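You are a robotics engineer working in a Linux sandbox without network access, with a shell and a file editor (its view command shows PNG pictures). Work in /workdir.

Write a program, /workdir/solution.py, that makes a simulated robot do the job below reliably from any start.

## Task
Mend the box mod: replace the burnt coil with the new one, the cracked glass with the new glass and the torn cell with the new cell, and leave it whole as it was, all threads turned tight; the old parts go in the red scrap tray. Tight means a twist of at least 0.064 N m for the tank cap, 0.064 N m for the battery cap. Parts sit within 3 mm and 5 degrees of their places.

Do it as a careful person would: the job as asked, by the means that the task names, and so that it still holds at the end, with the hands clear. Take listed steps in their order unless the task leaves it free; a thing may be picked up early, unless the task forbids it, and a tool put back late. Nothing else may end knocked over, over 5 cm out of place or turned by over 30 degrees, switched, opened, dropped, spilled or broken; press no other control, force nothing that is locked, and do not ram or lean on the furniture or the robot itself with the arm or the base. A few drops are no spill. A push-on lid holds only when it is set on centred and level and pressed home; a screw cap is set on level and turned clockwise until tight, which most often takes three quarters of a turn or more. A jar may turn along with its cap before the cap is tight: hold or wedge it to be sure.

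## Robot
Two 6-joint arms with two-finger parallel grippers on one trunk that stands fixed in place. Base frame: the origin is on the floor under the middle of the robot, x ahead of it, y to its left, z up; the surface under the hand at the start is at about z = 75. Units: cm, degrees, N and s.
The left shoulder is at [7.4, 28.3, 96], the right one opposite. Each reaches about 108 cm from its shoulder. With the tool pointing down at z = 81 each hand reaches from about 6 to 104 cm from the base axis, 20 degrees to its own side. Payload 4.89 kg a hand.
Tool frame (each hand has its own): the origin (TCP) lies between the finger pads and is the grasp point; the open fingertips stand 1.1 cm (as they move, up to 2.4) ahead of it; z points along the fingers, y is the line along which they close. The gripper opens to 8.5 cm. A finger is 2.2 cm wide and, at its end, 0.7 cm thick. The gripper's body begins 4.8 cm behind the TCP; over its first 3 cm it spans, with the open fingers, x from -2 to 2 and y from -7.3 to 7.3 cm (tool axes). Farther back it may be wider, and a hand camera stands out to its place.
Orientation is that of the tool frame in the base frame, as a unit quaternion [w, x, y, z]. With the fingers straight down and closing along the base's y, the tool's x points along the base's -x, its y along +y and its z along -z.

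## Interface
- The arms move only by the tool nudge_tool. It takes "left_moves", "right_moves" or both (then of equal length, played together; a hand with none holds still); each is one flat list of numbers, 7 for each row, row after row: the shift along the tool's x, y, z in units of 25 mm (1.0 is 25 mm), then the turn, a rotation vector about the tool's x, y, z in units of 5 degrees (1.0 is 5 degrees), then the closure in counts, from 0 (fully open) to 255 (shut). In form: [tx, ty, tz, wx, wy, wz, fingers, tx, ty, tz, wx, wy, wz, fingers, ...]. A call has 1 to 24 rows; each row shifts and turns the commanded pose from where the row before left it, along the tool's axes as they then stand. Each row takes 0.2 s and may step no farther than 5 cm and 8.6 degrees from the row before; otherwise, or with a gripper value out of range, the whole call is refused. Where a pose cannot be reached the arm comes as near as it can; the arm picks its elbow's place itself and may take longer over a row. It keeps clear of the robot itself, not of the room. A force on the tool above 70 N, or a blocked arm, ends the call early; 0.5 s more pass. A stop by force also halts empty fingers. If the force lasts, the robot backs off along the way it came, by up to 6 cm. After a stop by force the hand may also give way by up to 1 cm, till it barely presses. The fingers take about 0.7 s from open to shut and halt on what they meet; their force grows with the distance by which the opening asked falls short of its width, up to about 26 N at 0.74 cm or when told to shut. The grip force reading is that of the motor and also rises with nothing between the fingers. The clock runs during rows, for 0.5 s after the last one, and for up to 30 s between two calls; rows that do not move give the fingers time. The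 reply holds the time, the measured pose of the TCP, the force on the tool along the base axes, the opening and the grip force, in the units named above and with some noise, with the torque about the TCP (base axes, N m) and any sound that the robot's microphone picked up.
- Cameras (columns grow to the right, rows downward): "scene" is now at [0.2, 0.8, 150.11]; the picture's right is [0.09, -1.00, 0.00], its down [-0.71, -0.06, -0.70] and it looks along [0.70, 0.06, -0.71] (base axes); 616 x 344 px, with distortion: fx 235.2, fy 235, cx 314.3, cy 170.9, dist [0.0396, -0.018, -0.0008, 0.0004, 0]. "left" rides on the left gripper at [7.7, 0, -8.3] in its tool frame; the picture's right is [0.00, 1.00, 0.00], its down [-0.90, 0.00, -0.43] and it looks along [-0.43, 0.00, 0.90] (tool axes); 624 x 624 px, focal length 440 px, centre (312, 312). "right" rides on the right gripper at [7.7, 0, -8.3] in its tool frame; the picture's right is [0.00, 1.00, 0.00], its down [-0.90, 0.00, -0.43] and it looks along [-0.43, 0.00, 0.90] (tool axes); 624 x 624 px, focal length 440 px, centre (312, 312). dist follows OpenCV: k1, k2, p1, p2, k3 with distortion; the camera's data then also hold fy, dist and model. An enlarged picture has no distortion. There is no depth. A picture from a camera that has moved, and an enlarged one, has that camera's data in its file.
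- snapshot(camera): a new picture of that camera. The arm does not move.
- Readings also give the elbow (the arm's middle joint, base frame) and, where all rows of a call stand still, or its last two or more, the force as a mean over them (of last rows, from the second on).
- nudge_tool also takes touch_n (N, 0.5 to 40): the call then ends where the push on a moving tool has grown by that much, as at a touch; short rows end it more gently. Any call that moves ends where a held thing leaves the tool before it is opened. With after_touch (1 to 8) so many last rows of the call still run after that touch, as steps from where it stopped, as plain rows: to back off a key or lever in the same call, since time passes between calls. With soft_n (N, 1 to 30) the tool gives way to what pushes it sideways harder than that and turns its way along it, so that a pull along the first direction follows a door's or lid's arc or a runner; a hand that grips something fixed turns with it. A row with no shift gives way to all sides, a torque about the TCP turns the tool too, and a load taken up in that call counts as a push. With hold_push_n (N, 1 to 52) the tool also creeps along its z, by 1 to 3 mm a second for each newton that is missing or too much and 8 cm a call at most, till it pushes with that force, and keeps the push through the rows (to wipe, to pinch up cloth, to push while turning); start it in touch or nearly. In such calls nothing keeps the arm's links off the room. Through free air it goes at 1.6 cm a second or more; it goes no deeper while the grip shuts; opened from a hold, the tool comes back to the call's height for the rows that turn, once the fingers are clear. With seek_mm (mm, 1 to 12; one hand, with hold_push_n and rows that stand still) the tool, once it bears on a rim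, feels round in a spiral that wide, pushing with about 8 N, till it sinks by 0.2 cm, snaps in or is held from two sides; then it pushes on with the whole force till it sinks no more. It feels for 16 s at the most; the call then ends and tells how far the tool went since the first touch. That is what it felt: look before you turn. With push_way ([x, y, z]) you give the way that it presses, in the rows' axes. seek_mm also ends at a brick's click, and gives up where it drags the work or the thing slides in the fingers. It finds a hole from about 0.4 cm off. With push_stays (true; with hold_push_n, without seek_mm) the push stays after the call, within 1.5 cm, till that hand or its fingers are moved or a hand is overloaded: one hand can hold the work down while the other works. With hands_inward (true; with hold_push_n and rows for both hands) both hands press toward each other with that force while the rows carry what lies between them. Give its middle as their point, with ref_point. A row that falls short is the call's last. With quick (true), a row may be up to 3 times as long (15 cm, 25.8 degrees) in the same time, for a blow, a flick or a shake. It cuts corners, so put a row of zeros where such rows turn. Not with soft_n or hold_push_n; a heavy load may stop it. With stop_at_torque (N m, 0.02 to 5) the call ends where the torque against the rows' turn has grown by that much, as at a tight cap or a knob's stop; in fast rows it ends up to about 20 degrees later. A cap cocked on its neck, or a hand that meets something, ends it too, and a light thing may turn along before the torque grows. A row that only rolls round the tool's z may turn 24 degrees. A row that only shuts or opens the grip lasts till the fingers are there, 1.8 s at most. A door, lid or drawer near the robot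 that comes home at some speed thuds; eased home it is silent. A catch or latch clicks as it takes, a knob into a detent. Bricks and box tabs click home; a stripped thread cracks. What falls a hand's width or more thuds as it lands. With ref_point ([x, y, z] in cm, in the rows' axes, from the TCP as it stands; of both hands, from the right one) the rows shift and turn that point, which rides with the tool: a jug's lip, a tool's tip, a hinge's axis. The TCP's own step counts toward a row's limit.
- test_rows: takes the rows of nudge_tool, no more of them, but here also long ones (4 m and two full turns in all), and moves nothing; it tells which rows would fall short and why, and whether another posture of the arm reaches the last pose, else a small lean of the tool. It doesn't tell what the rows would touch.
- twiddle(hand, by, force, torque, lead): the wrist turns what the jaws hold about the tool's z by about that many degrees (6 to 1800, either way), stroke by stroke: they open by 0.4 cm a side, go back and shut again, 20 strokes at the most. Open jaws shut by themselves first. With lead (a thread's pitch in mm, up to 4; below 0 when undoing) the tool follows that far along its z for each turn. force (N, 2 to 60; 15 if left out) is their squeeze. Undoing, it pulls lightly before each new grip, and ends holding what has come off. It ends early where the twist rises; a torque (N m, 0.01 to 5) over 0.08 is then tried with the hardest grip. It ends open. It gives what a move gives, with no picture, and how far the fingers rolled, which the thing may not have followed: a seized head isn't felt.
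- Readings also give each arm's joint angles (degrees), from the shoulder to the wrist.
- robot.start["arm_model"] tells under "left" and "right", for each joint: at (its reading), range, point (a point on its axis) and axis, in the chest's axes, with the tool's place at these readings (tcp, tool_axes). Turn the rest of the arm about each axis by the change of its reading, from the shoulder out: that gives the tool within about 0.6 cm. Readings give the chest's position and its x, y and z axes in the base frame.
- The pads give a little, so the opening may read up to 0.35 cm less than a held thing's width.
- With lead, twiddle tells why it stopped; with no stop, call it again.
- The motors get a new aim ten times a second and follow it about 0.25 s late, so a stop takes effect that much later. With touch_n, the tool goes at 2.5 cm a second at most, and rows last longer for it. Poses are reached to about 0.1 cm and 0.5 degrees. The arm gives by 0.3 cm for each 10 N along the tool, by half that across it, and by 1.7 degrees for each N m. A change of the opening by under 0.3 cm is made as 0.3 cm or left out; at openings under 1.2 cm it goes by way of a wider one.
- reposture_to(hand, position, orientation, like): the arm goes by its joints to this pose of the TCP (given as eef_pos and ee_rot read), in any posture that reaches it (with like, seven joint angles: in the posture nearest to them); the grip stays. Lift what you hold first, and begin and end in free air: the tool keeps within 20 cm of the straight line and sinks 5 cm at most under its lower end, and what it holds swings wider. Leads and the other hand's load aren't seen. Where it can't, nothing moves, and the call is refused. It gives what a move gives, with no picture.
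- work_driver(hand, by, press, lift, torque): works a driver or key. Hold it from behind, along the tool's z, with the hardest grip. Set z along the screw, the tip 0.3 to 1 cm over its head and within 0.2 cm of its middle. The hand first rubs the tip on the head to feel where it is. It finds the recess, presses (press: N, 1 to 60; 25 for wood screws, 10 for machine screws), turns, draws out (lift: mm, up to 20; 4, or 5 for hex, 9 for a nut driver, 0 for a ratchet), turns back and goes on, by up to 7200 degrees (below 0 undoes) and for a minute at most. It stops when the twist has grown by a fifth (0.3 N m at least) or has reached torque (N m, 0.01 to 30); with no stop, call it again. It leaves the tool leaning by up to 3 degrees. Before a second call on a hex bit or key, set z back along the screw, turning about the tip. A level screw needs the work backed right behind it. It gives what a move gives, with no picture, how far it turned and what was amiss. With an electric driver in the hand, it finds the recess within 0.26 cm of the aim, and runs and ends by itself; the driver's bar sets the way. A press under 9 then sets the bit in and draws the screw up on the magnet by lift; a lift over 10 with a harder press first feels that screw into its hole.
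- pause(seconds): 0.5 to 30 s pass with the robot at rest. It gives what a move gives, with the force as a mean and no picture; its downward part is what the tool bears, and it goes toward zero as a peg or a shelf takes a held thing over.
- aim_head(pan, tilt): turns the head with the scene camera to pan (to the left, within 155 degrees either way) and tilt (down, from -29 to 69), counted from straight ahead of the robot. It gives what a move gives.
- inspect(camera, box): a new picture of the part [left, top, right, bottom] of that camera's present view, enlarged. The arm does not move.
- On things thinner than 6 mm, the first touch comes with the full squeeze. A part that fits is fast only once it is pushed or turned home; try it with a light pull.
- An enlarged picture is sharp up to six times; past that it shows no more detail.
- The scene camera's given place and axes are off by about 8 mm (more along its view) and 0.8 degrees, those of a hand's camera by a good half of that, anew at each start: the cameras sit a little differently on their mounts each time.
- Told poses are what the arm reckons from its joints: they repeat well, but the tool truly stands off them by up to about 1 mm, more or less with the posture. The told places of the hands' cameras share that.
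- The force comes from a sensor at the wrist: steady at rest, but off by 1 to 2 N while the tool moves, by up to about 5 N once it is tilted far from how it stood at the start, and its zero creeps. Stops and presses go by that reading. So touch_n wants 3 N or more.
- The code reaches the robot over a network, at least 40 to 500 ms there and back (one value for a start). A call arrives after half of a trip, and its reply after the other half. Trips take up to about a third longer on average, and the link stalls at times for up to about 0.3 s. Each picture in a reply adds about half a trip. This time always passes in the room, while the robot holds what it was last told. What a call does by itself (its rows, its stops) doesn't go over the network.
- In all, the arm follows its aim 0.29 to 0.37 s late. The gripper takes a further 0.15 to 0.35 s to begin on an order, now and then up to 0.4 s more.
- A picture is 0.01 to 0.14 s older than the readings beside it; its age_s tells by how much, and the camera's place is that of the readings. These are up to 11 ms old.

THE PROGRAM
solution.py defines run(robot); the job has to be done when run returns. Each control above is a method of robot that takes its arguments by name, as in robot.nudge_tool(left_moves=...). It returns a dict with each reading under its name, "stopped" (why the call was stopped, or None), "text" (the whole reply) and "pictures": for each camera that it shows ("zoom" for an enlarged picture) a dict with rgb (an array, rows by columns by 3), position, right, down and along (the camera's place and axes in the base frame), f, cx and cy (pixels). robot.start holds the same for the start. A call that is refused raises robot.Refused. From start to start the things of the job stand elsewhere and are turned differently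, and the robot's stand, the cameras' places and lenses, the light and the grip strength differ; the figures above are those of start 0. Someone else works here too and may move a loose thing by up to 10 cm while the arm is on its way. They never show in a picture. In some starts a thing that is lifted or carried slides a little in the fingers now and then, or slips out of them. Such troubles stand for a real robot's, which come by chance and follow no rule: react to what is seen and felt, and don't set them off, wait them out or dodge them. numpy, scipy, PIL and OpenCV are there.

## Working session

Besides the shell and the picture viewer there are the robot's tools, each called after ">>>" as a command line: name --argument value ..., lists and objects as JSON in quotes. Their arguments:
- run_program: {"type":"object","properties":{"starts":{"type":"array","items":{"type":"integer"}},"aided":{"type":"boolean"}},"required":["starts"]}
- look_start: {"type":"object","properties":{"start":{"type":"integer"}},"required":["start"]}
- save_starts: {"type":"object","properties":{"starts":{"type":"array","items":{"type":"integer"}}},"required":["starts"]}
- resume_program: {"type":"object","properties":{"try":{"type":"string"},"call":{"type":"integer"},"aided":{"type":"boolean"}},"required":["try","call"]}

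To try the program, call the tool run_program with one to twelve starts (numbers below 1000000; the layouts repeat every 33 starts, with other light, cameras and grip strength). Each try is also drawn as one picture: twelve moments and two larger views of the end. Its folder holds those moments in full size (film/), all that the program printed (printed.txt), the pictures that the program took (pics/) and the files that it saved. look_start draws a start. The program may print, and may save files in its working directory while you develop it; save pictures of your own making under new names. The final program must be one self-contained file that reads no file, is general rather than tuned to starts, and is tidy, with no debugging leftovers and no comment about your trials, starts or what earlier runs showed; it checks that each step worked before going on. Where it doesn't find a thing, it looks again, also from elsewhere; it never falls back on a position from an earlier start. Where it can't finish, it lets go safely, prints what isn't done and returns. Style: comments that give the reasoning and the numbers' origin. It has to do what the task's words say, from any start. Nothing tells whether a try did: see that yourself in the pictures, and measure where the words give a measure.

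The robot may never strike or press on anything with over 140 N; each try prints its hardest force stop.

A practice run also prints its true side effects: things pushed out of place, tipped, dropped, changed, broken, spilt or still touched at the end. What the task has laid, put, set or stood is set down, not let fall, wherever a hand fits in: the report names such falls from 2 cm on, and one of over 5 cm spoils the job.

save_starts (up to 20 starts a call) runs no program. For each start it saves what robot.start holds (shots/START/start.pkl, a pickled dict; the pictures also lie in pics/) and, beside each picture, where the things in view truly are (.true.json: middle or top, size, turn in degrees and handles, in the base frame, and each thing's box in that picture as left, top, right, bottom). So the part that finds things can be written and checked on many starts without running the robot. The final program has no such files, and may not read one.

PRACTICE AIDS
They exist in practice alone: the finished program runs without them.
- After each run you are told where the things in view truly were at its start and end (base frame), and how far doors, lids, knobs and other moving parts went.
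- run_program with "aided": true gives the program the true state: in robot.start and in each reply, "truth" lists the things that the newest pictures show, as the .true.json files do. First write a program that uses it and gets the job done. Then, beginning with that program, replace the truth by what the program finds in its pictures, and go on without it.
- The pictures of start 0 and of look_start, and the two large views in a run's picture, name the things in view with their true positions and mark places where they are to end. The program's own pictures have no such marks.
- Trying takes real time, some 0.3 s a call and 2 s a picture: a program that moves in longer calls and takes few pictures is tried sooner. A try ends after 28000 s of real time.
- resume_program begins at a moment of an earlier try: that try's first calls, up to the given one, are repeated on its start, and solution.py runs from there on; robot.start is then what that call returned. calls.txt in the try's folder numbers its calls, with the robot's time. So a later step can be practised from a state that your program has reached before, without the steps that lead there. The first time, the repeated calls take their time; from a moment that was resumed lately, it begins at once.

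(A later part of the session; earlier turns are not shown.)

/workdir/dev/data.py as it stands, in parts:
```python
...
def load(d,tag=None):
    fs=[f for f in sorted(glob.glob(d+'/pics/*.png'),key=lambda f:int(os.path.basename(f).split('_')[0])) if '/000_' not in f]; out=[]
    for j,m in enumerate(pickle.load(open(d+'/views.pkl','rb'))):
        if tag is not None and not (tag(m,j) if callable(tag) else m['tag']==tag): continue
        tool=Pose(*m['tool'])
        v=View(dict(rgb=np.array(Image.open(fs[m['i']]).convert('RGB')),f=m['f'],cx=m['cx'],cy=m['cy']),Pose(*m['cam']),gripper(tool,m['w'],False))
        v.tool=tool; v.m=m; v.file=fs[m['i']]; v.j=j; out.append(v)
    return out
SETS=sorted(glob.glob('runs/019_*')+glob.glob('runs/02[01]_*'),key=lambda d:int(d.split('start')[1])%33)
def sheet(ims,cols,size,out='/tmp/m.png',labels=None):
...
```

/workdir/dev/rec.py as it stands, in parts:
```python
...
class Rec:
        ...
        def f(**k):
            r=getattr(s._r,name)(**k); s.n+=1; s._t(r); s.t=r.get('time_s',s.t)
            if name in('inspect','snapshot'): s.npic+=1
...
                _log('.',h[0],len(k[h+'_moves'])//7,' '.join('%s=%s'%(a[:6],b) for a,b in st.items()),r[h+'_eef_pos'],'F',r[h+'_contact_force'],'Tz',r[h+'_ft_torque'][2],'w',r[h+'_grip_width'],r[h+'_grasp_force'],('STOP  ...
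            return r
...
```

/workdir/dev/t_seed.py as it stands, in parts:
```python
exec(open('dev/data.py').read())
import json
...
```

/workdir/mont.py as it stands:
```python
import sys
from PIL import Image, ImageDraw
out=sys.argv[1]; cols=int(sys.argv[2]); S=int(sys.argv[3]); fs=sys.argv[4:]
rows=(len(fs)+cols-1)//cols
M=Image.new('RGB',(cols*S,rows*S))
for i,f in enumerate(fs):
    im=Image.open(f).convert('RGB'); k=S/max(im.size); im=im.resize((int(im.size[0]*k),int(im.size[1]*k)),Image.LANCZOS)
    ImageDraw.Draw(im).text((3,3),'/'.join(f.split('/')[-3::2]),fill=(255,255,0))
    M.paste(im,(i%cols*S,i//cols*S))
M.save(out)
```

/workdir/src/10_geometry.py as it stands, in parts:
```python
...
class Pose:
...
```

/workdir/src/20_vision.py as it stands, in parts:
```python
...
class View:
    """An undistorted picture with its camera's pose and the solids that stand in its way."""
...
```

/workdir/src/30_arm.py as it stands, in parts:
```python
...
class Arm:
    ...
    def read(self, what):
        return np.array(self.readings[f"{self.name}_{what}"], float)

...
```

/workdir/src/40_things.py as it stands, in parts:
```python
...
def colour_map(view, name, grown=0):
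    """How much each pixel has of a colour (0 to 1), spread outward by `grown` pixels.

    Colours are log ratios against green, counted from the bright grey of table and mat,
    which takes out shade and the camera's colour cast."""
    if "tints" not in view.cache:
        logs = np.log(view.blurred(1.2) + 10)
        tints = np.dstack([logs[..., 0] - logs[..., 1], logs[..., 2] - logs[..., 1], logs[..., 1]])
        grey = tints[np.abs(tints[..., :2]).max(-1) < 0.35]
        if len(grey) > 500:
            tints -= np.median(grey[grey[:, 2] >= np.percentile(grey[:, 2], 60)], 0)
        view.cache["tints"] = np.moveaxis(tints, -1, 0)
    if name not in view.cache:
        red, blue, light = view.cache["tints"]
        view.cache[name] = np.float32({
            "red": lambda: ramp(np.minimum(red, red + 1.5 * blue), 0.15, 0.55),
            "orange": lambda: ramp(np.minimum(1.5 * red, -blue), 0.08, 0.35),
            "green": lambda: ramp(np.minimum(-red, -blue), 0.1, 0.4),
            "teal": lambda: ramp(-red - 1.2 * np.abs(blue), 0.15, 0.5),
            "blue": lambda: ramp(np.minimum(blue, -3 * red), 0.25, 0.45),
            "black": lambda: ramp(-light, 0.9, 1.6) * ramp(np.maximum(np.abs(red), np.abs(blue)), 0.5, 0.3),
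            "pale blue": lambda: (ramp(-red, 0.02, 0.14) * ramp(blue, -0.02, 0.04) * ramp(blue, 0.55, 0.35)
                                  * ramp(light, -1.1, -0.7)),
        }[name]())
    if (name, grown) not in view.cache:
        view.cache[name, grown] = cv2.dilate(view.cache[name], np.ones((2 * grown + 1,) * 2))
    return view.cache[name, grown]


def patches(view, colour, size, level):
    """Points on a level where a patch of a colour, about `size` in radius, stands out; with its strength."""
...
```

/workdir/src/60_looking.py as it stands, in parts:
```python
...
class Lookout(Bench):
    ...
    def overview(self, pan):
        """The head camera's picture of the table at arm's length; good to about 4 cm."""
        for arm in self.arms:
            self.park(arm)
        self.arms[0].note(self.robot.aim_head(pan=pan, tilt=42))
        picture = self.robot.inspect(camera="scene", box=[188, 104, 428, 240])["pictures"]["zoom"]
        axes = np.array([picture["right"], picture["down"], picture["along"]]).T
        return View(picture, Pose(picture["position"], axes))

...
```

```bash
                if not arm.reaches(pose) or clearance(pose @ outline, solids) < 0.4:
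                    break
                yaw += way
            limits.append(yaw)
        return limits

    def regrip(self, cap, yaw, lift=0.0):
        """Opens, turns back to a yaw and grips the cap again on its axis."""
        arm = cap.arm
        pose = Pose((self.mod @ cap.home @ make_grip(cap, 0, 0)).raised(lift).p, downward(yaw))
        arm.fingers(cap.width + 0.8)
        arm.move(pose)
        arm.settle(pose, 0.05)
        arm.fingers(0)
        self.check_grip(arm)

    def roll(self, arm, degrees, step, **stops):
        """Turns the hand clockwise about its own axis; returns how far it went and whether it was stopped."""
        before, count = bearing(arm.pose.y), int(np.ceil(abs(degrees) / step))
        stopped = arm.rows([[0, 0, 0, 0, 0, degrees / count]] * count, **stops)
        return wrap(before - bearing(arm.pose.y)), stopped

    def comes_free(self, arm, rise):
        """Pulls a little.  If the mod (2.5 N) comes along, it is set back in its cradle."""
        start = arm.pose
        arm.move(start.raised(rise), step=0.15, touch_n=15)
        if arm.rest()[0] - self.unloaded > -1.3:
            return True
        arm.move(start, step=0.15, touch_n=8)
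        return False

    def unscrew(self, cap):
        arm = cap.arm
        low, high = self.swing_room(arm, cap)
        turned = 0
        while turned < 3 * THREAD:
            self.regrip(cap, low, 0.2 * min(1, turned / THREAD))
            turned -= self.roll(arm, low - high, 15)[0]
            if turned > THREAD + 20 and self.comes_free(arm, 0.5):
                return
        raise Trouble(f"the {cap.name} does not come off")

    def screw(self, cap):
        """Turns a cap on under a light push until the twist, measured at rest, is well over what is asked."""
        arm = cap.arm
        low, high = self.swing_room(arm, cap)
        turned = 0
        while turned < 2 * THREAD:
            self.regrip(cap, high, 0.2 * max(0, 1 - turned / THREAD))
            idle = arm.rest()[1]
            near_end = turned + high - low > THREAD - 60
            went, stopped = self.roll(arm, high - low, 7 if near_end else 15, hold_push_n=3, stop_at_torque=TIGHT)
            turned += went
            twist = arm.rest()[1] - idle
            if twist > 0.9 * TIGHT:
                print(f"The {cap.name} is tight: {twist:.2f} N m after {turned:.0f} degrees.")
                return
        raise Mishap(f"the {cap.name} does not get tight")

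    # Off the mod and onto it.

    def take(self, part, aims):
        if part.arm:
            return
        self.close_on(part, aims)
        arm, start = part.arm, part.arm.pose
        if not part.seated:
            return self.lift(part, 2.0)
        if part in (self.tank_cap, self.battery_cap):
            self.unscrew(part)
        elif not self.comes_free(arm, min(1.2, part.way_out + 0.2)):
            self.let_go(part)
            raise Mishap(f"the {part.name} holds fast")
        self.lift(part, start.p[2] + part.way_out + 0.4 - arm.pose.p[2])

    def lower_onto_mod(self, part, rests_high):
        """Lowers a held part till it is `rests_high` or less over its place; on a rim it feels for the hole."""
        arm = part.arm
        self.travel(arm, arm.drawn_in(self.on_mod(part, arm, part.held).raised(part.way_out + 3)))
        mouth = (self.mod @ part.home).p + (part.way_out - part.shape.half) * Z
        view = self.glance(arm, (mouth + self.place_of(part).p) / 2, 4.5)
        self.check_hold(part, view)
        self.check_mod(view)
        goal = self.on_mod(part, arm, part.held)
        if not goal:
            raise Mishap(f"the {part.name} has slid in the fingers")
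        arm.move(goal.raised(part.way_out + 0.4), step=0.5, touch_n=5)
        arm.settle(goal.raised(part.way_out + 0.4))
        arm.move(goal.raised(-0.4), step=0.12, touch_n=3)
        if arm.pose.p[2] - goal.p[2] > rests_high + 0.1:
            arm.rows([[0] * 6] * 3, hold_push_n=7, seek_mm=3)
        self.check_grip(arm)
        if arm.pose.p[2] - goal.p[2] > rests_high + 0.3:
            arm.move(goal.raised(part.way_out + 0.4), step=0.4)
            raise Mishap(f"the {part.name} does not go in")
        part.seated = True

    def press_coil(self, arm):
        """The coil takes about 15 N, more than the pads carry: the shut fingertips press it till it clicks."""
        top = (self.mod @ self.new_coil.home).p + self.new_coil.shape.half * Z
        touching = Pose(top + tip_ahead(0) * Z, arm.pose.R)
        arm.fingers(0)
        arm.move(touching.raised(0.7))
        for force in (20, 28, 36):
            if "snap" not in arm.heard:
                arm.move(touching.raised(-1.5), step=0.08, touch_n=force)
                arm.move(touching.raised(0.7), step=0.4)
        if "snap" not in arm.heard:
            raise Trouble("the new coil does not click in")

    # The steps; each returns True once it is done.

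    def set_aside(self, cap):
        if cap.seated or cap.arm:
            aims = [self.in_front(UPRIGHT, -1), self.in_front(LYING + INVERTED, -1)]
            self.take(cap, aims)
            self.set_down(cap, aims)
        return True

    def scrap(self, part):
        if not (part.seated or part.arm or part.pose):
            self.find(part)
        if part.pose and TRAY.covers(self.blocks[TRAY], part.pose.p, -TRAY.WALL):
            return True
        aims = [self.in_tray, self.in_front(UPRIGHT + INVERTED + LYING, -1)]
        self.take(part, aims)
        arm = part.arm
        self.set_down(part, aims)
        self.check_part(part, arm)
        return False

    def fit(self, part):
        aims = [self.in_front(UPRIGHT + INVERTED if part.shape.hollow else UPRIGHT), self.in_front(LYING)]
        self.take(part, [self.on_mod] + aims)
        arm = part.arm
        if not self.on_mod(part, arm, part.held):
            self.set_down(part, aims)
            return False
        arm.heard = ""
        is_cap = part in (self.tank_cap, self.battery_cap)
        self.lower_onto_mod(part, 0.25 if is_cap else 0.1 if part is self.new_coil else 0.0)
        if is_cap:
            self.screw(part)
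        self.let_go(part)
        if part is self.new_coil:
            self.press_coil(arm)
        return True

    def steps(self):
        return [("take off the tank cap", self.set_aside, self.tank_cap),
                ("scrap the cracked glass", self.scrap, self.old_glass),
                ("scrap the burnt coil", self.scrap, self.old_coil),
                ("fit the new coil", self.fit, self.new_coil),
                ("fit the new glass", self.fit, self.new_glass),
                ("screw on the tank cap", self.fit, self.tank_cap),
                ("take off the battery cap", self.set_aside, self.battery_cap),
                ("scrap the torn cell", self.scrap, self.old_cell),
                ("fit the new cell", self.fit, self.new_cell),
                ("screw on the battery cap", self.fit, self.battery_cap)]

    def withdraw(self):
        for arm in self.arms:
            self.park(arm)


def run(robot):
    mender = Mender(robot)
    steps = mender.steps()
    try:
        mender.survey()
        while steps:
            mender.persist(*steps[0][1:])
            steps.pop(0)
        print("The mod is mended.")
    except (Trouble, robot.Refused) as trouble:
        print(f"Stopped: {trouble}. Not done: {', '.join(step[0] for step in steps)}.")
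    mender.withdraw()
E
cat > dev/rec.py <<'E'


# ---- dev recorder
import pickle as _pickle, time as _time, traceback as _tb, functools as _ft
np.set_printoptions(precision=2,suppress=True,linewidth=220)
_LOG=open('log.txt','w'); _D=[0]; _R=[None]; _M=[None]
def _log(*a):
    print('%4d'%(_R[0].n if _R[0] else 0),' '*_D[0],*a,file=_LOG,flush=True)
def _f(a):
    if isinstance(a,Pose): return 'P%s z%s'%(np.round(a.p,2),np.round(a.z,2))
    if isinstance(a,(Part,Arm)): return a.name
    if isinstance(a,np.ndarray): return str(np.round(a,2))
    if isinstance(a,(bool,np.bool_)): return str(bool(a))
    if isinstance(a,(float,np.floating)): return '%.2f'%a
    if isinstance(a,(int,str)) or a is None: return str(a)
    if isinstance(a,View): return 'v%d'%getattr(a,'index',-1)
    if isinstance(a,(tuple,list)): return '('+' '.join(filter(None,map(_f,a)))+')' if len(a)<5 else ''
    return ''
class Rec:
    def __init__(s,robot):
        s._r=robot; s.start=robot.start; s.Refused=robot.Refused; s.n=0; s.truth={}; s.views=[]; s.npic=0; s._t(robot.start); s.t=0; _R[0]=s; s.last=dict(robot.start)
    def _t(s,r):
        T=r.get('truth')
        if T:
            for t in (T['things'] if isinstance(T,dict) else T):
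                if 'centre' in t:
                    o=s.truth.get(t['name'])
                    if o and (np.linalg.norm(np.subtract(o['centre'],t['centre']))>.35): _log('TRUTH',t['name'],t['centre'],'yaw',t.get('yaw'),'tilt',t.get('tilt'))
                    s.truth[t['name']]=t
    def __getattr__(s,name):
        def f(**k):
            r=getattr(s._r,name)(**k); s.n+=1; s._t(r); s.t=r.get('time_s',s.t)
            if name in('inspect','snapshot'): s.npic+=1
            elif name=='nudge_tool':
                h='left' if 'left_moves' in k else 'right'; st={a:b for a,b in k.items() if not a.endswith('moves')}
                extra=[l[:110] for l in r['text'].split('\n') if not l.startswith(('stopped','time_s','left_','right_','chest','head pan','left joints','right joints','truth'))]
                _log('.',h[0],len(k[h+'_moves'])//7,' '.join('%s=%s'%(a[:6],b) for a,b in st.items()),r[h+'_eef_pos'],'F',r[h+'_contact_force'],'Tz',r[h+'_ft_torque'][2],'w',r[h+'_grip_width'],r[h+'_grasp_force'],('STOP '+r['stopped'].split(': ',1)[-1][:60]) if r['stopped'] else '',*extra)
            return r
        return f
_view=Arm.view
def _rec_view(self,point,radius):
    v=_view(self,point,radius); R=self.robot; M=_M[0]
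    R.views.append(dict(i=R.npic-1,n=R.n,hand=self.name,f=v.f,cx=v.centre[0],cy=v.centre[1],cam=(v.camera.p,v.camera.R),tool=(v.tool.p,v.tool.R),w=self.opening,point=np.array(point),radius=radius,tag=_TAG[-1] if _TAG else '',truth={k:(t['centre'],t.get('yaw'),t.get('tilt')) for k,t in R.truth.items()},
      mod=M.mod and (M.mod.p,M.mod.R),blocks={b.colour:(p.p,p.R) for b,p in M.blocks.items()},parts={p.name:(p.seated,p.pose and (p.pose.p,p.pose.R),p.arm and (p.held.p,p.held.R)) for p in M.parts},fits=[]))
    v.index=len(R.views)-1
    return v
Arm.view=_rec_view
_TAG=[]
def _wrap(cls,name,tag=False):
    fn=getattr(cls,name)
    def w(self,*a,**k):
        _log(name,*filter(None,map(_f,a))); _D[0]+=1
        if tag: _TAG.append(name+' '+' '.join(x.name for x in a if isinstance(x,Part)))
        t=_time.process_time()
        try: r=fn(self,*a,**k)
        except Trouble as e: _log('!!',repr(e)); raise
        finally:
            _D[0]-=1
            if tag: _TAG.pop()
        x=''
        if name=='check_hold': x='held %s tilt %.1f'%(a[0].held.p,tilt_of(a[0].held))
        if name in('check_mod','find_mod') and self.mod: x='%s yaw %.1f'%(self.mod.p,bearing(self.mod.x))
        if name in('check_part','identify') and a[0].pose: x=_f(a[0].pose)
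        if name=='choose_grip': x='tilt %.0f %s'%(tilt_of(r[1].inverse()),_f(self.place_of(a[0])@r[1])); r_=r[0]
        else: r_=r
        if name=='close_on': x='held %s'%a[0].held.p
        if r_ is not None or x: _log('=',name,_f(r_),x,'(%.0fs)'%(_time.process_time()-t) if _time.process_time()-t>5 else '')
        return r
    setattr(cls,name,w)
for _n in 'find_mod find_block identify find check_part close_on lift set_down lower_onto_mod final_check'.split():
    if hasattr(Mender,_n): _wrap(Mender,_n,True)
for _n in 'check_mod check_hold fit_block choose_grip let_go swing_room comes_free unscrew screw press_coil set_aside scrap fit roll'.split():
    if hasattr(Mender,_n): _wrap(Mender,_n)
_fit=fit_edges
def fit_edges(views,model,pose,doubt,spans,axes=np.eye(3)):
    p,f=_fit(views,model,pose,doubt,spans,axes); sh=getattr(model,'__self__',None)
    _log('fit',_f(views),'found %.2f'%f,'moved',p.p-pose.p,('paint %.2f'%likeness(views,sh,p,.03)[1][0]) if isinstance(sh,Shape) else '')
    for v in views:
        if hasattr(v,'index'):
            pts=v.visible(model,p); _R[0].views[v.index]['fits'].append((v.project(p@pts).reshape(-1,2).astype(np.float32) if len(pts) else np.zeros((0,2)),f,(p.p,p.R)))
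    return p,f
_init=Bench.__init__
def _rec_init(self,robot): _init(self,robot); _M[0]=self
Bench.__init__=_rec_init
_run=run
def run(robot):
    robot=Rec(robot); t=_time.process_time()
    try: _run(robot)
    except Exception: print(_tb.format_exc()[-1500:])
    finally:
        _pickle.dump(robot.views,open('views.pkl','wb')); print('calls',robot.n,'pictures',robot.npic,'time %.0f'%robot.t,'cpu %.0f'%(_time.process_time()-t)); _LOG.close()
E
cat > build.sh <<'E'
#!/bin/bash
# ./build.sh -> final program; ./build.sh dev -> with the recorder
cd /workdir; cat src/*.py > solution.py; [ "$1" = dev ] && cat dev/rec.py >> solution.py
python3 -m py_compile solution.py && wc -l solution.py
E
chmod +x build.sh; ./build.sh dev; python3 -m pyflakes solution.py 2>&1 | head
```

```text
1551 solution.py
python3.13: No module named pyflakes
```

```bash
cd /workdir && wc -l src/*.py
```

```text
    7 src/00_head.py
  151 src/10_geometry.py
  128 src/20_vision.py
  177 src/30_arm.py
  229 src/40_things.py
  125 src/50_bench.py
  222 src/60_looking.py
  215 src/70_handling.py
  206 src/80_job.py
 1460 total
```

>>> run_program --starts '[0]' --aided true

```text
start 0: the program did not end by itself; ended at 68871 s after 52072 calls; force stops 0; side effects: tank cap is still touched; picture: runs/022_start0/film.png
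truly, at the start (base frame, cm): new glass middle [80.0, 26.9, 76.7], turned -86.0 degrees; new cell middle [72.1, 13.6, 78.5], turned 78.0 degrees; new coil middle [69.0, 21.4, 75.6], turned -19.0 degrees; tank cap middle [74.8, 4.7, 88.0], turned -90.0 degrees; battery cap middle [74.8, 0.9, 84.5], turned -90.0 degrees; cracked glass middle [74.8, 4.7, 85.9], turned -90.0 degrees; scrap tray top [76.2, -14.7, 75.7], turned -99.0 degrees; red scrap tray middle [76.2, -14.7, 76.5], turned -99.0 degrees; box mod middle [74.8, 2.8, 80.5], turned -90.0 degrees; service cradle middle [74.8, 2.8, 77.0], turned -90.0 degrees; new parts holder middle [74.8, 22.0, 76.3], turned -90.0 degrees; puff tester's pump knob middle [87.1, -44.0, 78.2], slid to -0.0 (shut 0.0, open 7.8); 12 V socket switch middle [96.4, 46.2, 80.7], turned to -12.0 degrees (shut -12.0, open 12.0)
truly, at the end (base frame, cm): new glass middle [80.0, 26.9, 76.7], turned -86.0 degrees; new cell middle [72.1, 13.6, 78.5], turned 78.0 degrees; new coil middle [69.0, 21.4, 75.6], turned -19.0 degrees; tank cap middle [74.8, 4.7, 88.0], turned -87.0 degrees; battery cap middle [74.8, 0.9, 84.5], turned -90.0 degrees; cracked glass middle [74.8, 4.7, 85.9], turned -120.0 degrees; scrap tray top [76.2, -14.7, 75.7], turned -99.0 degrees; box mod middle [74.8, 2.8, 80.5], turned -90.0 degrees; service cradle middle [74.8, 2.8, 77.0], turned -90.0 degrees; new parts holder middle [74.8, 22.0, 76.3], turned -90.0 degrees; red scrap tray middle [76.2, -14.7, 76.5], turned -99.0 degrees; assembled e-cigarette's battery middle [97.6, 2.1, 75.8], turned 178.0 degrees; USB plug middle [97.4, 14.3, 75.8], turned -123.0 degrees; charging lead middle [95.0, 20.2, 75.5]; bare white battery middle [101.4, 0.7, 75.8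], turned 176.0 degrees; mains adapter middle [99.3, 18.4, 76.5], turned -124.0 degrees
truly, parts that move: puff tester's pump knob slides from 0 (shut) to 78 (open) mm: -0 at the start, -0 to -0 on the way, -0 at the end; 12 V socket switch turns from -12 (shut) to 12 (open) degrees: -12 at the start, -12 to -12 on the way, -12 at the end; blister cover turns from 0 (shut) to 120 (open) degrees: -0 at the start, -0 to -0 on the way, -0 at the end; kit box right flap turns from 0 (shut) to 100 (open) degrees: 14 at the start, 14 to 14 on the way, 14 at the end; adapter's folding pins turns from 0 (shut) to 90 (open) degrees: 0 at the start, 0 to 0 on the way, 0 at the end; near tobacco pack's tray slides from 0 (shut) to 78 (open) mm: 0 at the start, 0 to 0 on the way, 0 at the end
solution.py:1303: RuntimeWarning: invalid value encountered in scalar divide
  stopped = arm.rows([[0, 0, 0, 0, 0, degrees / count]] * count, **stops)
```

```bash
cd /workdir && head -150 runs/022_start0/log.txt | cut -c1-200 | grep -v " \. " ; head -150 runs/022_start0/log.txt | tail -30 | cut -c1-200; du -sh runs/022_start0
```

```text
   8  fit (v-1 v-1) found 0.98 moved [-0.02 -0.05  0.04] 
  13  fit (v-1 v-1) found 0.97 moved [ 0.01 -0.02  0.03] 
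  13  find_mod [73.36  3.05 81.5 ]
  23   fit (v1 v2) found 0.50 moved [-0.11 -0.07  0.02] 
  23  = find_mod True [74.82  2.78 75.02] yaw -0.1 
  23  find_block [ 75.57 -13.64  76.52]
  26   fit_block v3 P[ 76.11 -14.59  75.02] z[0. 0. 1.]
  26    fit (v3) found 0.79 moved [ 0.01 -0.    0.  ] 
  26   = fit_block True  
  26  find_block [74.54 23.38 76.52]
  29   fit_block v4 P[74.67 21.96 75.02] z[0. 0. 1.]
  29    fit (v4) found 0.65 moved [-0.15  0.02  0.  ] 
  29   = fit_block True  
  29  find new cell
  32   identify new cell [71.88 13.81 77.02]
  38    fit (v6 v7) found 0.78 moved [-0.01 -0.03  0.07] paint 0.84
  38    fit (v6 v7) found 0.64 moved [-0.01 -0.02 -0.07] paint 0.70
  38   = identify True P[72.1  13.58 78.6 ] z[-0. -0.  1.] 
  38  find new glass
  41   identify new glass [73.36 27.43 77.02]
  47    fit (v9 v10) found 0.51 moved [-0.02  0.   -0.09] paint 0.24
  47    fit (v9 v10) found 0.44 moved [-0.    0.   -0.05] paint 0.24
  47   = identify False  
  47   identify new glass [76.71 16.32 77.02]
  53    fit (v11 v12) found 0.37 moved [-0.   -0.01  0.02] paint 0.25
  53    fit (v11 v12) found 0.45 moved [-0.01 -0.03  0.02] paint 0.24
  53   = identify False  
  53   identify new glass [62.25 25.38 77.02]
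  59    fit (v13 v14) found 0.06 moved [-0.   -0.01  0.02] paint 0.00
  59    fit (v13 v14) found 0.06 moved [-0.01 -0.    0.03] paint 0.00
  59   = identify False  
  60   TRUTH tobacco cartridge [103.9, 17.7, 75.9] yaw 53.0 tilt 90
  61   TRUTH tobacco cartridge [103.2, 16.9, 75.9] yaw 53.0 tilt 90
  61   TRUTH tobacco cartridge [103.9, 17.7, 75.9] yaw 53.0 tilt 90
  62   TRUTH tobacco cartridge [103.2, 16.9, 75.9] yaw 53.0 tilt 90
  62   identify new glass [78.72 27.16 77.02]
  68    fit (v16 v17) found 0.88 moved [-0.    0.01 -0.01] paint 0.48
  68    fit (v16 v17) found 0.88 moved [-0.    0.01 -0.01] paint 0.48
  68   = identify True P[80.01 26.88 76.73] z[-0.  0.  1.] 
  68  find new coil
  71   identify new coil [69.09 21.4  77.02]
  77    fit (v19 v20) found 0.81 moved [ 0.   -0.01 -0.04] paint 1.00
  77    fit (v19 v20) found 0.50 moved [ 0.    0.   -0.02] paint 0.75
  77   = identify True P[69.02 21.38 75.58] z[ 0.95 -0.32  0.  ] 
  77  set_aside tank cap
  77   close_on tank cap ()
  77    choose_grip tank cap ()
  77    = choose_grip left tilt 0 P[74.83  4.68 89.82] z[ 0.  0. -1.] 
  82    check_mod v21
  82     fit (v21) found 0.55 moved [ 0.03 -0.01  0.  ] 
  82    = check_mod None [74.79  2.79 75.02] yaw -0.1 
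  90   = close_on None held [0.05 0.   1.89] 
  90   unscrew tank cap
  90    swing_room left tank cap
  90    = swing_room (89.90 89.90)  
  95    roll left 0.00 15
  95    = roll (0.00 False)  
  98    roll left 0.00 15
  98    = roll (0.00 False)  
 105    roll left 0.00 15
 105    = roll (0.00 False)  
 112    roll left 0.00 15
 112    = roll (0.00 False)  
 119    roll left 0.00 15
 119    = roll (0.00 False)  
 122    roll left 0.00 15
 122    = roll (0.00 False)  
 125    roll left 0.00 15
 125    = roll (0.00 False)  
 128    roll left 0.00 15
 128    = roll (0.00 False)  
 131    roll left 0.00 15
 112    roll left 0.00 15
 112    = roll (0.00 False)  
 113    . l 1  [74.72, 4.72, 89.76] F [0.1, 0.0, 0.0] Tz 0.01 w 3.29 0.0 
 114    . l 1  [74.79, 4.75, 89.86] F [0.1, -0.1, 0.0] Tz 0.0 w 3.29 0.0 
 115    . l 1  [74.79, 4.6, 89.96] F [0.0, -0.3, 0.0] Tz 0.01 w 3.29 0.1 
 116    . l 1  [74.78, 4.76, 89.85] F [-0.2, -0.2, 0.2] Tz 0.01 w 3.29 0.0 
 117    . l 1  [74.78, 4.61, 90.07] F [-0.1, -0.3, -0.1] Tz 0.0 w 3.29 0.0 
 118    . l 1  [74.81, 4.72, 89.77] F [0.0, -0.2, 0.1] Tz 0.01 w 3.29 0.1 
 119    . l 1  [74.81, 4.73, 89.8] F [-0.2, -0.3, 0.1] Tz 0.0 w 2.52 25.8 
 119    roll left 0.00 15
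 119    = roll (0.00 False)  
 120    . l 1  [74.81, 4.73, 89.8] F [0.1, -0.3, -0.1] Tz 0.0 w 3.29 0.0 
 121    . l 1  [74.81, 4.73, 89.81] F [0.0, -0.2, 0.3] Tz 0.0 w 3.29 0.0 
 122    . l 1  [74.8, 4.72, 89.81] F [-0.6, 0.1, 0.4] Tz 0.0 w 2.52 25.7 
 122    roll left 0.00 15
 122    = roll (0.00 False)  
 123    . l 1  [74.8, 4.72, 89.82] F [-0.1, 0.0, 0.2] Tz 0.01 w 3.29 0.1 
 124    . l 1  [74.8, 4.72, 89.82] F [-0.2, -0.1, 0.1] Tz 0.01 w 3.29 0.1 
 125    . l 1  [74.83, 4.6, 89.8] F [-0.6, 0.1, 0.0] Tz 0.02 w 2.52 25.6 
 125    roll left 0.00 15
 125    = roll (0.00 False)  
 126    . l 1  [74.83, 4.6, 89.8] F [-0.4, -0.1, 0.1] Tz 0.03 w 3.29 0.0 
 127    . l 1  [74.78, 4.73, 89.81] F [-0.1, -0.1, 0.1] Tz 0.01 w 3.29 0.0 
 128    . l 1  [74.78, 4.72, 89.81] F [-0.2, 0.0, 0.1] Tz 0.02 w 2.52 25.9 
 128    roll left 0.00 15
 128    = roll (0.00 False)  
 129    . l 1  [74.78, 4.72, 89.81] F [-0.2, 0.0, 0.0] Tz 0.01 w 3.29 0.0 
 130    . l 1  [74.78, 4.72, 89.81] F [0.0, -0.2, 0.1] Tz 0.01 w 3.29 0.1 
 131    . l 1  [74.78, 4.72, 89.82] F [-0.4, 0.1, 0.1] Tz 0.0 w 2.52 26.0 
 131    roll left 0.00 15
23M	runs/022_start0
```

```bash
cd /workdir && export OMP_NUM_THREADS=1 OPENBLAS_NUM_THREADS=1
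ls runs/022_start0 runs/022_start0/pics | tr '\n' ' '; python3 mont.py /tmp/m.png 4 460 $(ls runs/022_start0/pics/*zoom.png | sed -n '14,15p;21,23p;27p;28p')
```

```text
runs/022_start0: calls.txt film film.png log.txt pics printed.txt solution.py  runs/022_start0/pics: 000_left.json 000_left.png 000_right.json 000_right.png 000_scene.json 000_scene.png 005_zoom.json 005_zoom.png 009_zoom.json 009_zoom.png 010_zoom.json 010_zoom.png 015_zoom.json 015_zoom.png 017_zoom.json 017_zoom.png 022_zoom.json 022_zoom.png 025_zoom.json 025_zoom.png 029_zoom.json 029_zoom.png 033_zoom.json 033_zoom.png 037_zoom.json 037_zoom.png 040_zoom.json 040_zoom.png 044_zoom.json 044_zoom.png 048_zoom.json 048_zoom.png 052_zoom.json 052_zoom.png 056_zoom.json 056_zoom.png 060_zoom.json 060_zoom.png 064_zoom.json 064_zoom.png 068_zoom.json 068_zoom.png 072_zoom.json 072_zoom.png 076_zoom.json 076_zoom.png 080_zoom.json 080_zoom.png 083_zoom.json 083_zoom.png 087_zoom.json 087_zoom.png 091_zoom.json 091_zoom.png 094_zoom.json 094_zoom.png 098_zoom.json 098_zoom.png 104_zoom.json 104_zoom.png 
```

View /tmp/m.png

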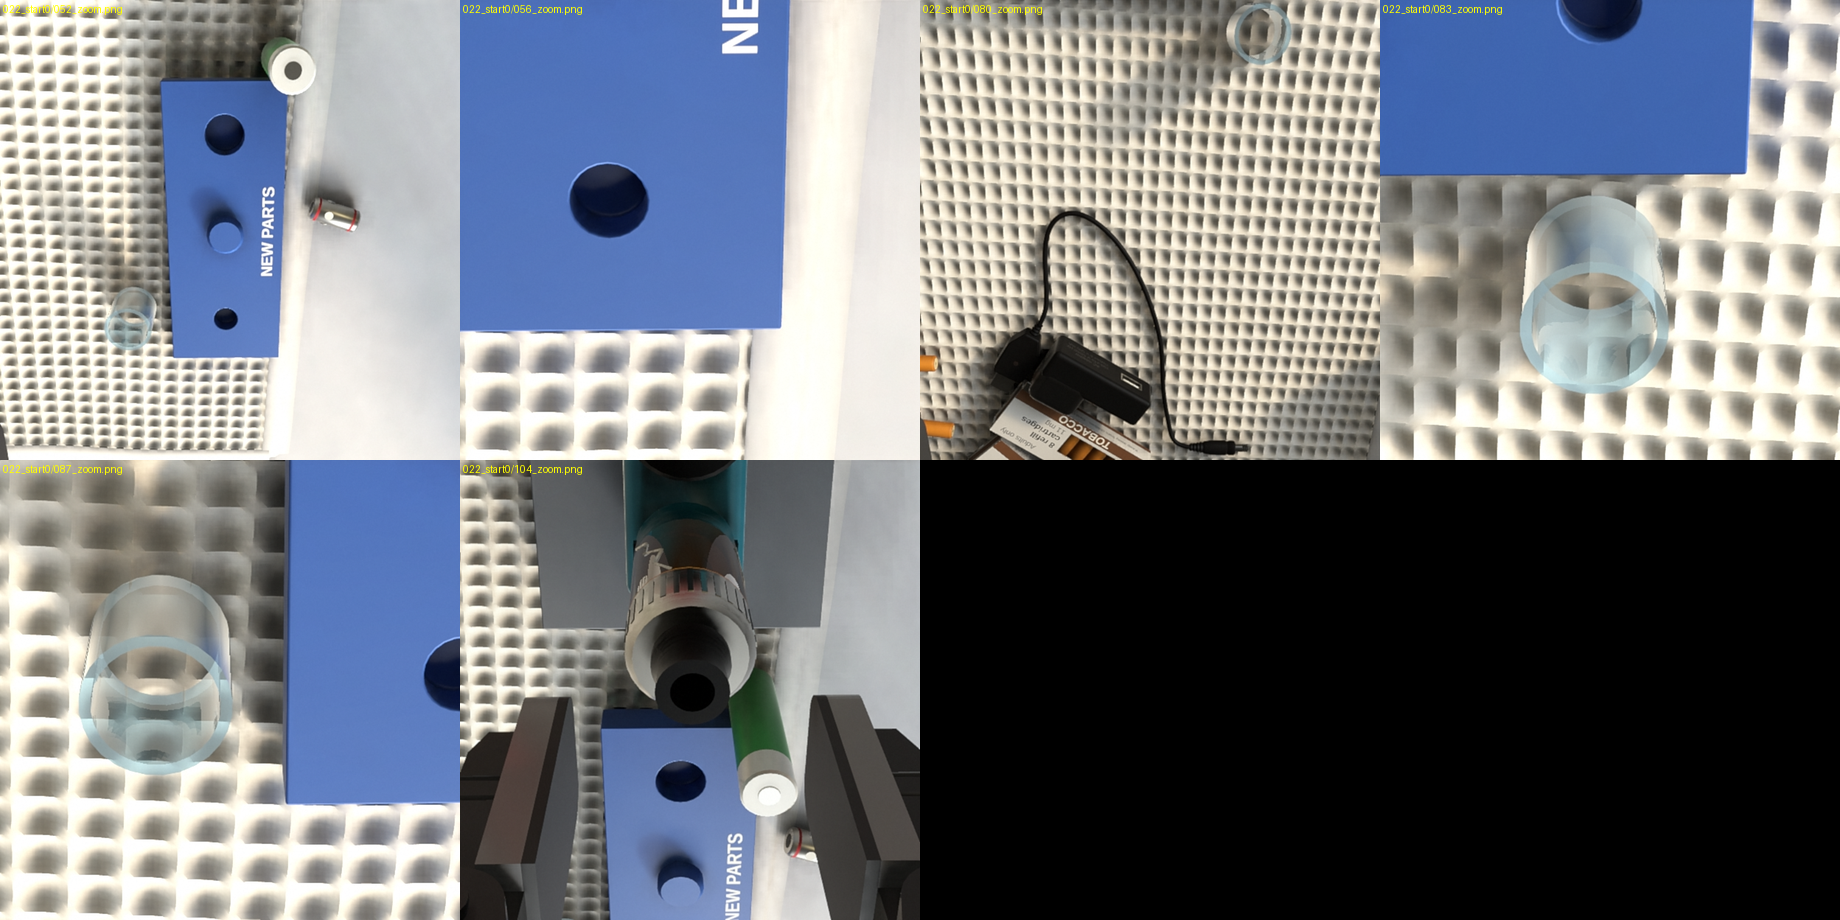

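```bash
cd /workdir && export OMP_NUM_THREADS=1 OPENBLAS_NUM_THREADS=1 && cat > /tmp/t.py <<'E'
exec(open('dev/data.py').read())
import json
def jv(f):
    m=json.load(open(f[:-3]+'json')); m['rgb']=np.array(Image.open(f).convert('RGB'))
    return View(m,Pose(m['position'],np.array([m['right'],m['down'],m['along']]).T))
vs=[jv('runs/022_start0/pics/%s_zoom.png'%n) for n in('052','083')]+[load(SETS[i],'wide')[0] for i in(8,16,19)]
ims=[]
for v in vs:
    p=colour_map(v,'pale blue'); r,b,l=v.cache['tints']
    ims+=[v.rgb,255*p,128-r*500,128+b*500]
    print([(round(float(s),3),q[:2]) for s,q in patches(v,'pale blue',1.3,77)[:4]], 'holder',np.median(r[b>.4]),np.median(b[b>.4]),np.median(l[b>.4]))
sheet(ims,4,330)
E
python3 /tmp/t.py
```

```text
[(0.214, array([73.34, 27.35])), (0.052, array([76.74, 16.18])), (0.038, array([62.22, 25.2 ])), (0.03, array([80.39, 27.52]))] holder -0.3243971 0.47544003 -0.7342515
[(0.225, array([80.23, 26.93]))] holder -0.4303956 0.57126045 -0.8191366
[(0.093, array([80.95, 32.34])), (0.071, array([82.31, 26.  ])), (0.023, array([86.86, 34.05])), (0.017, array([81.54, 20.93]))] holder -0.42144823 0.5587683 -0.8048401
[(0.081, array([89.44, 14.1 ])), (0.061, array([85.57, 17.74])), (0.057, array([89.72,  8.64])), (0.01, array([95.96,  2.5 ]))] holder -0.37679434 0.52942467 -0.82217455
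[(0.102, array([74.71, 14.34])), (0.066, array([79.63, 30.17])), (0.055, array([80.01, 22.82])), (0.012, array([85.94, 18.16]))] holder -0.38585377 0.550848 -0.8169937
```

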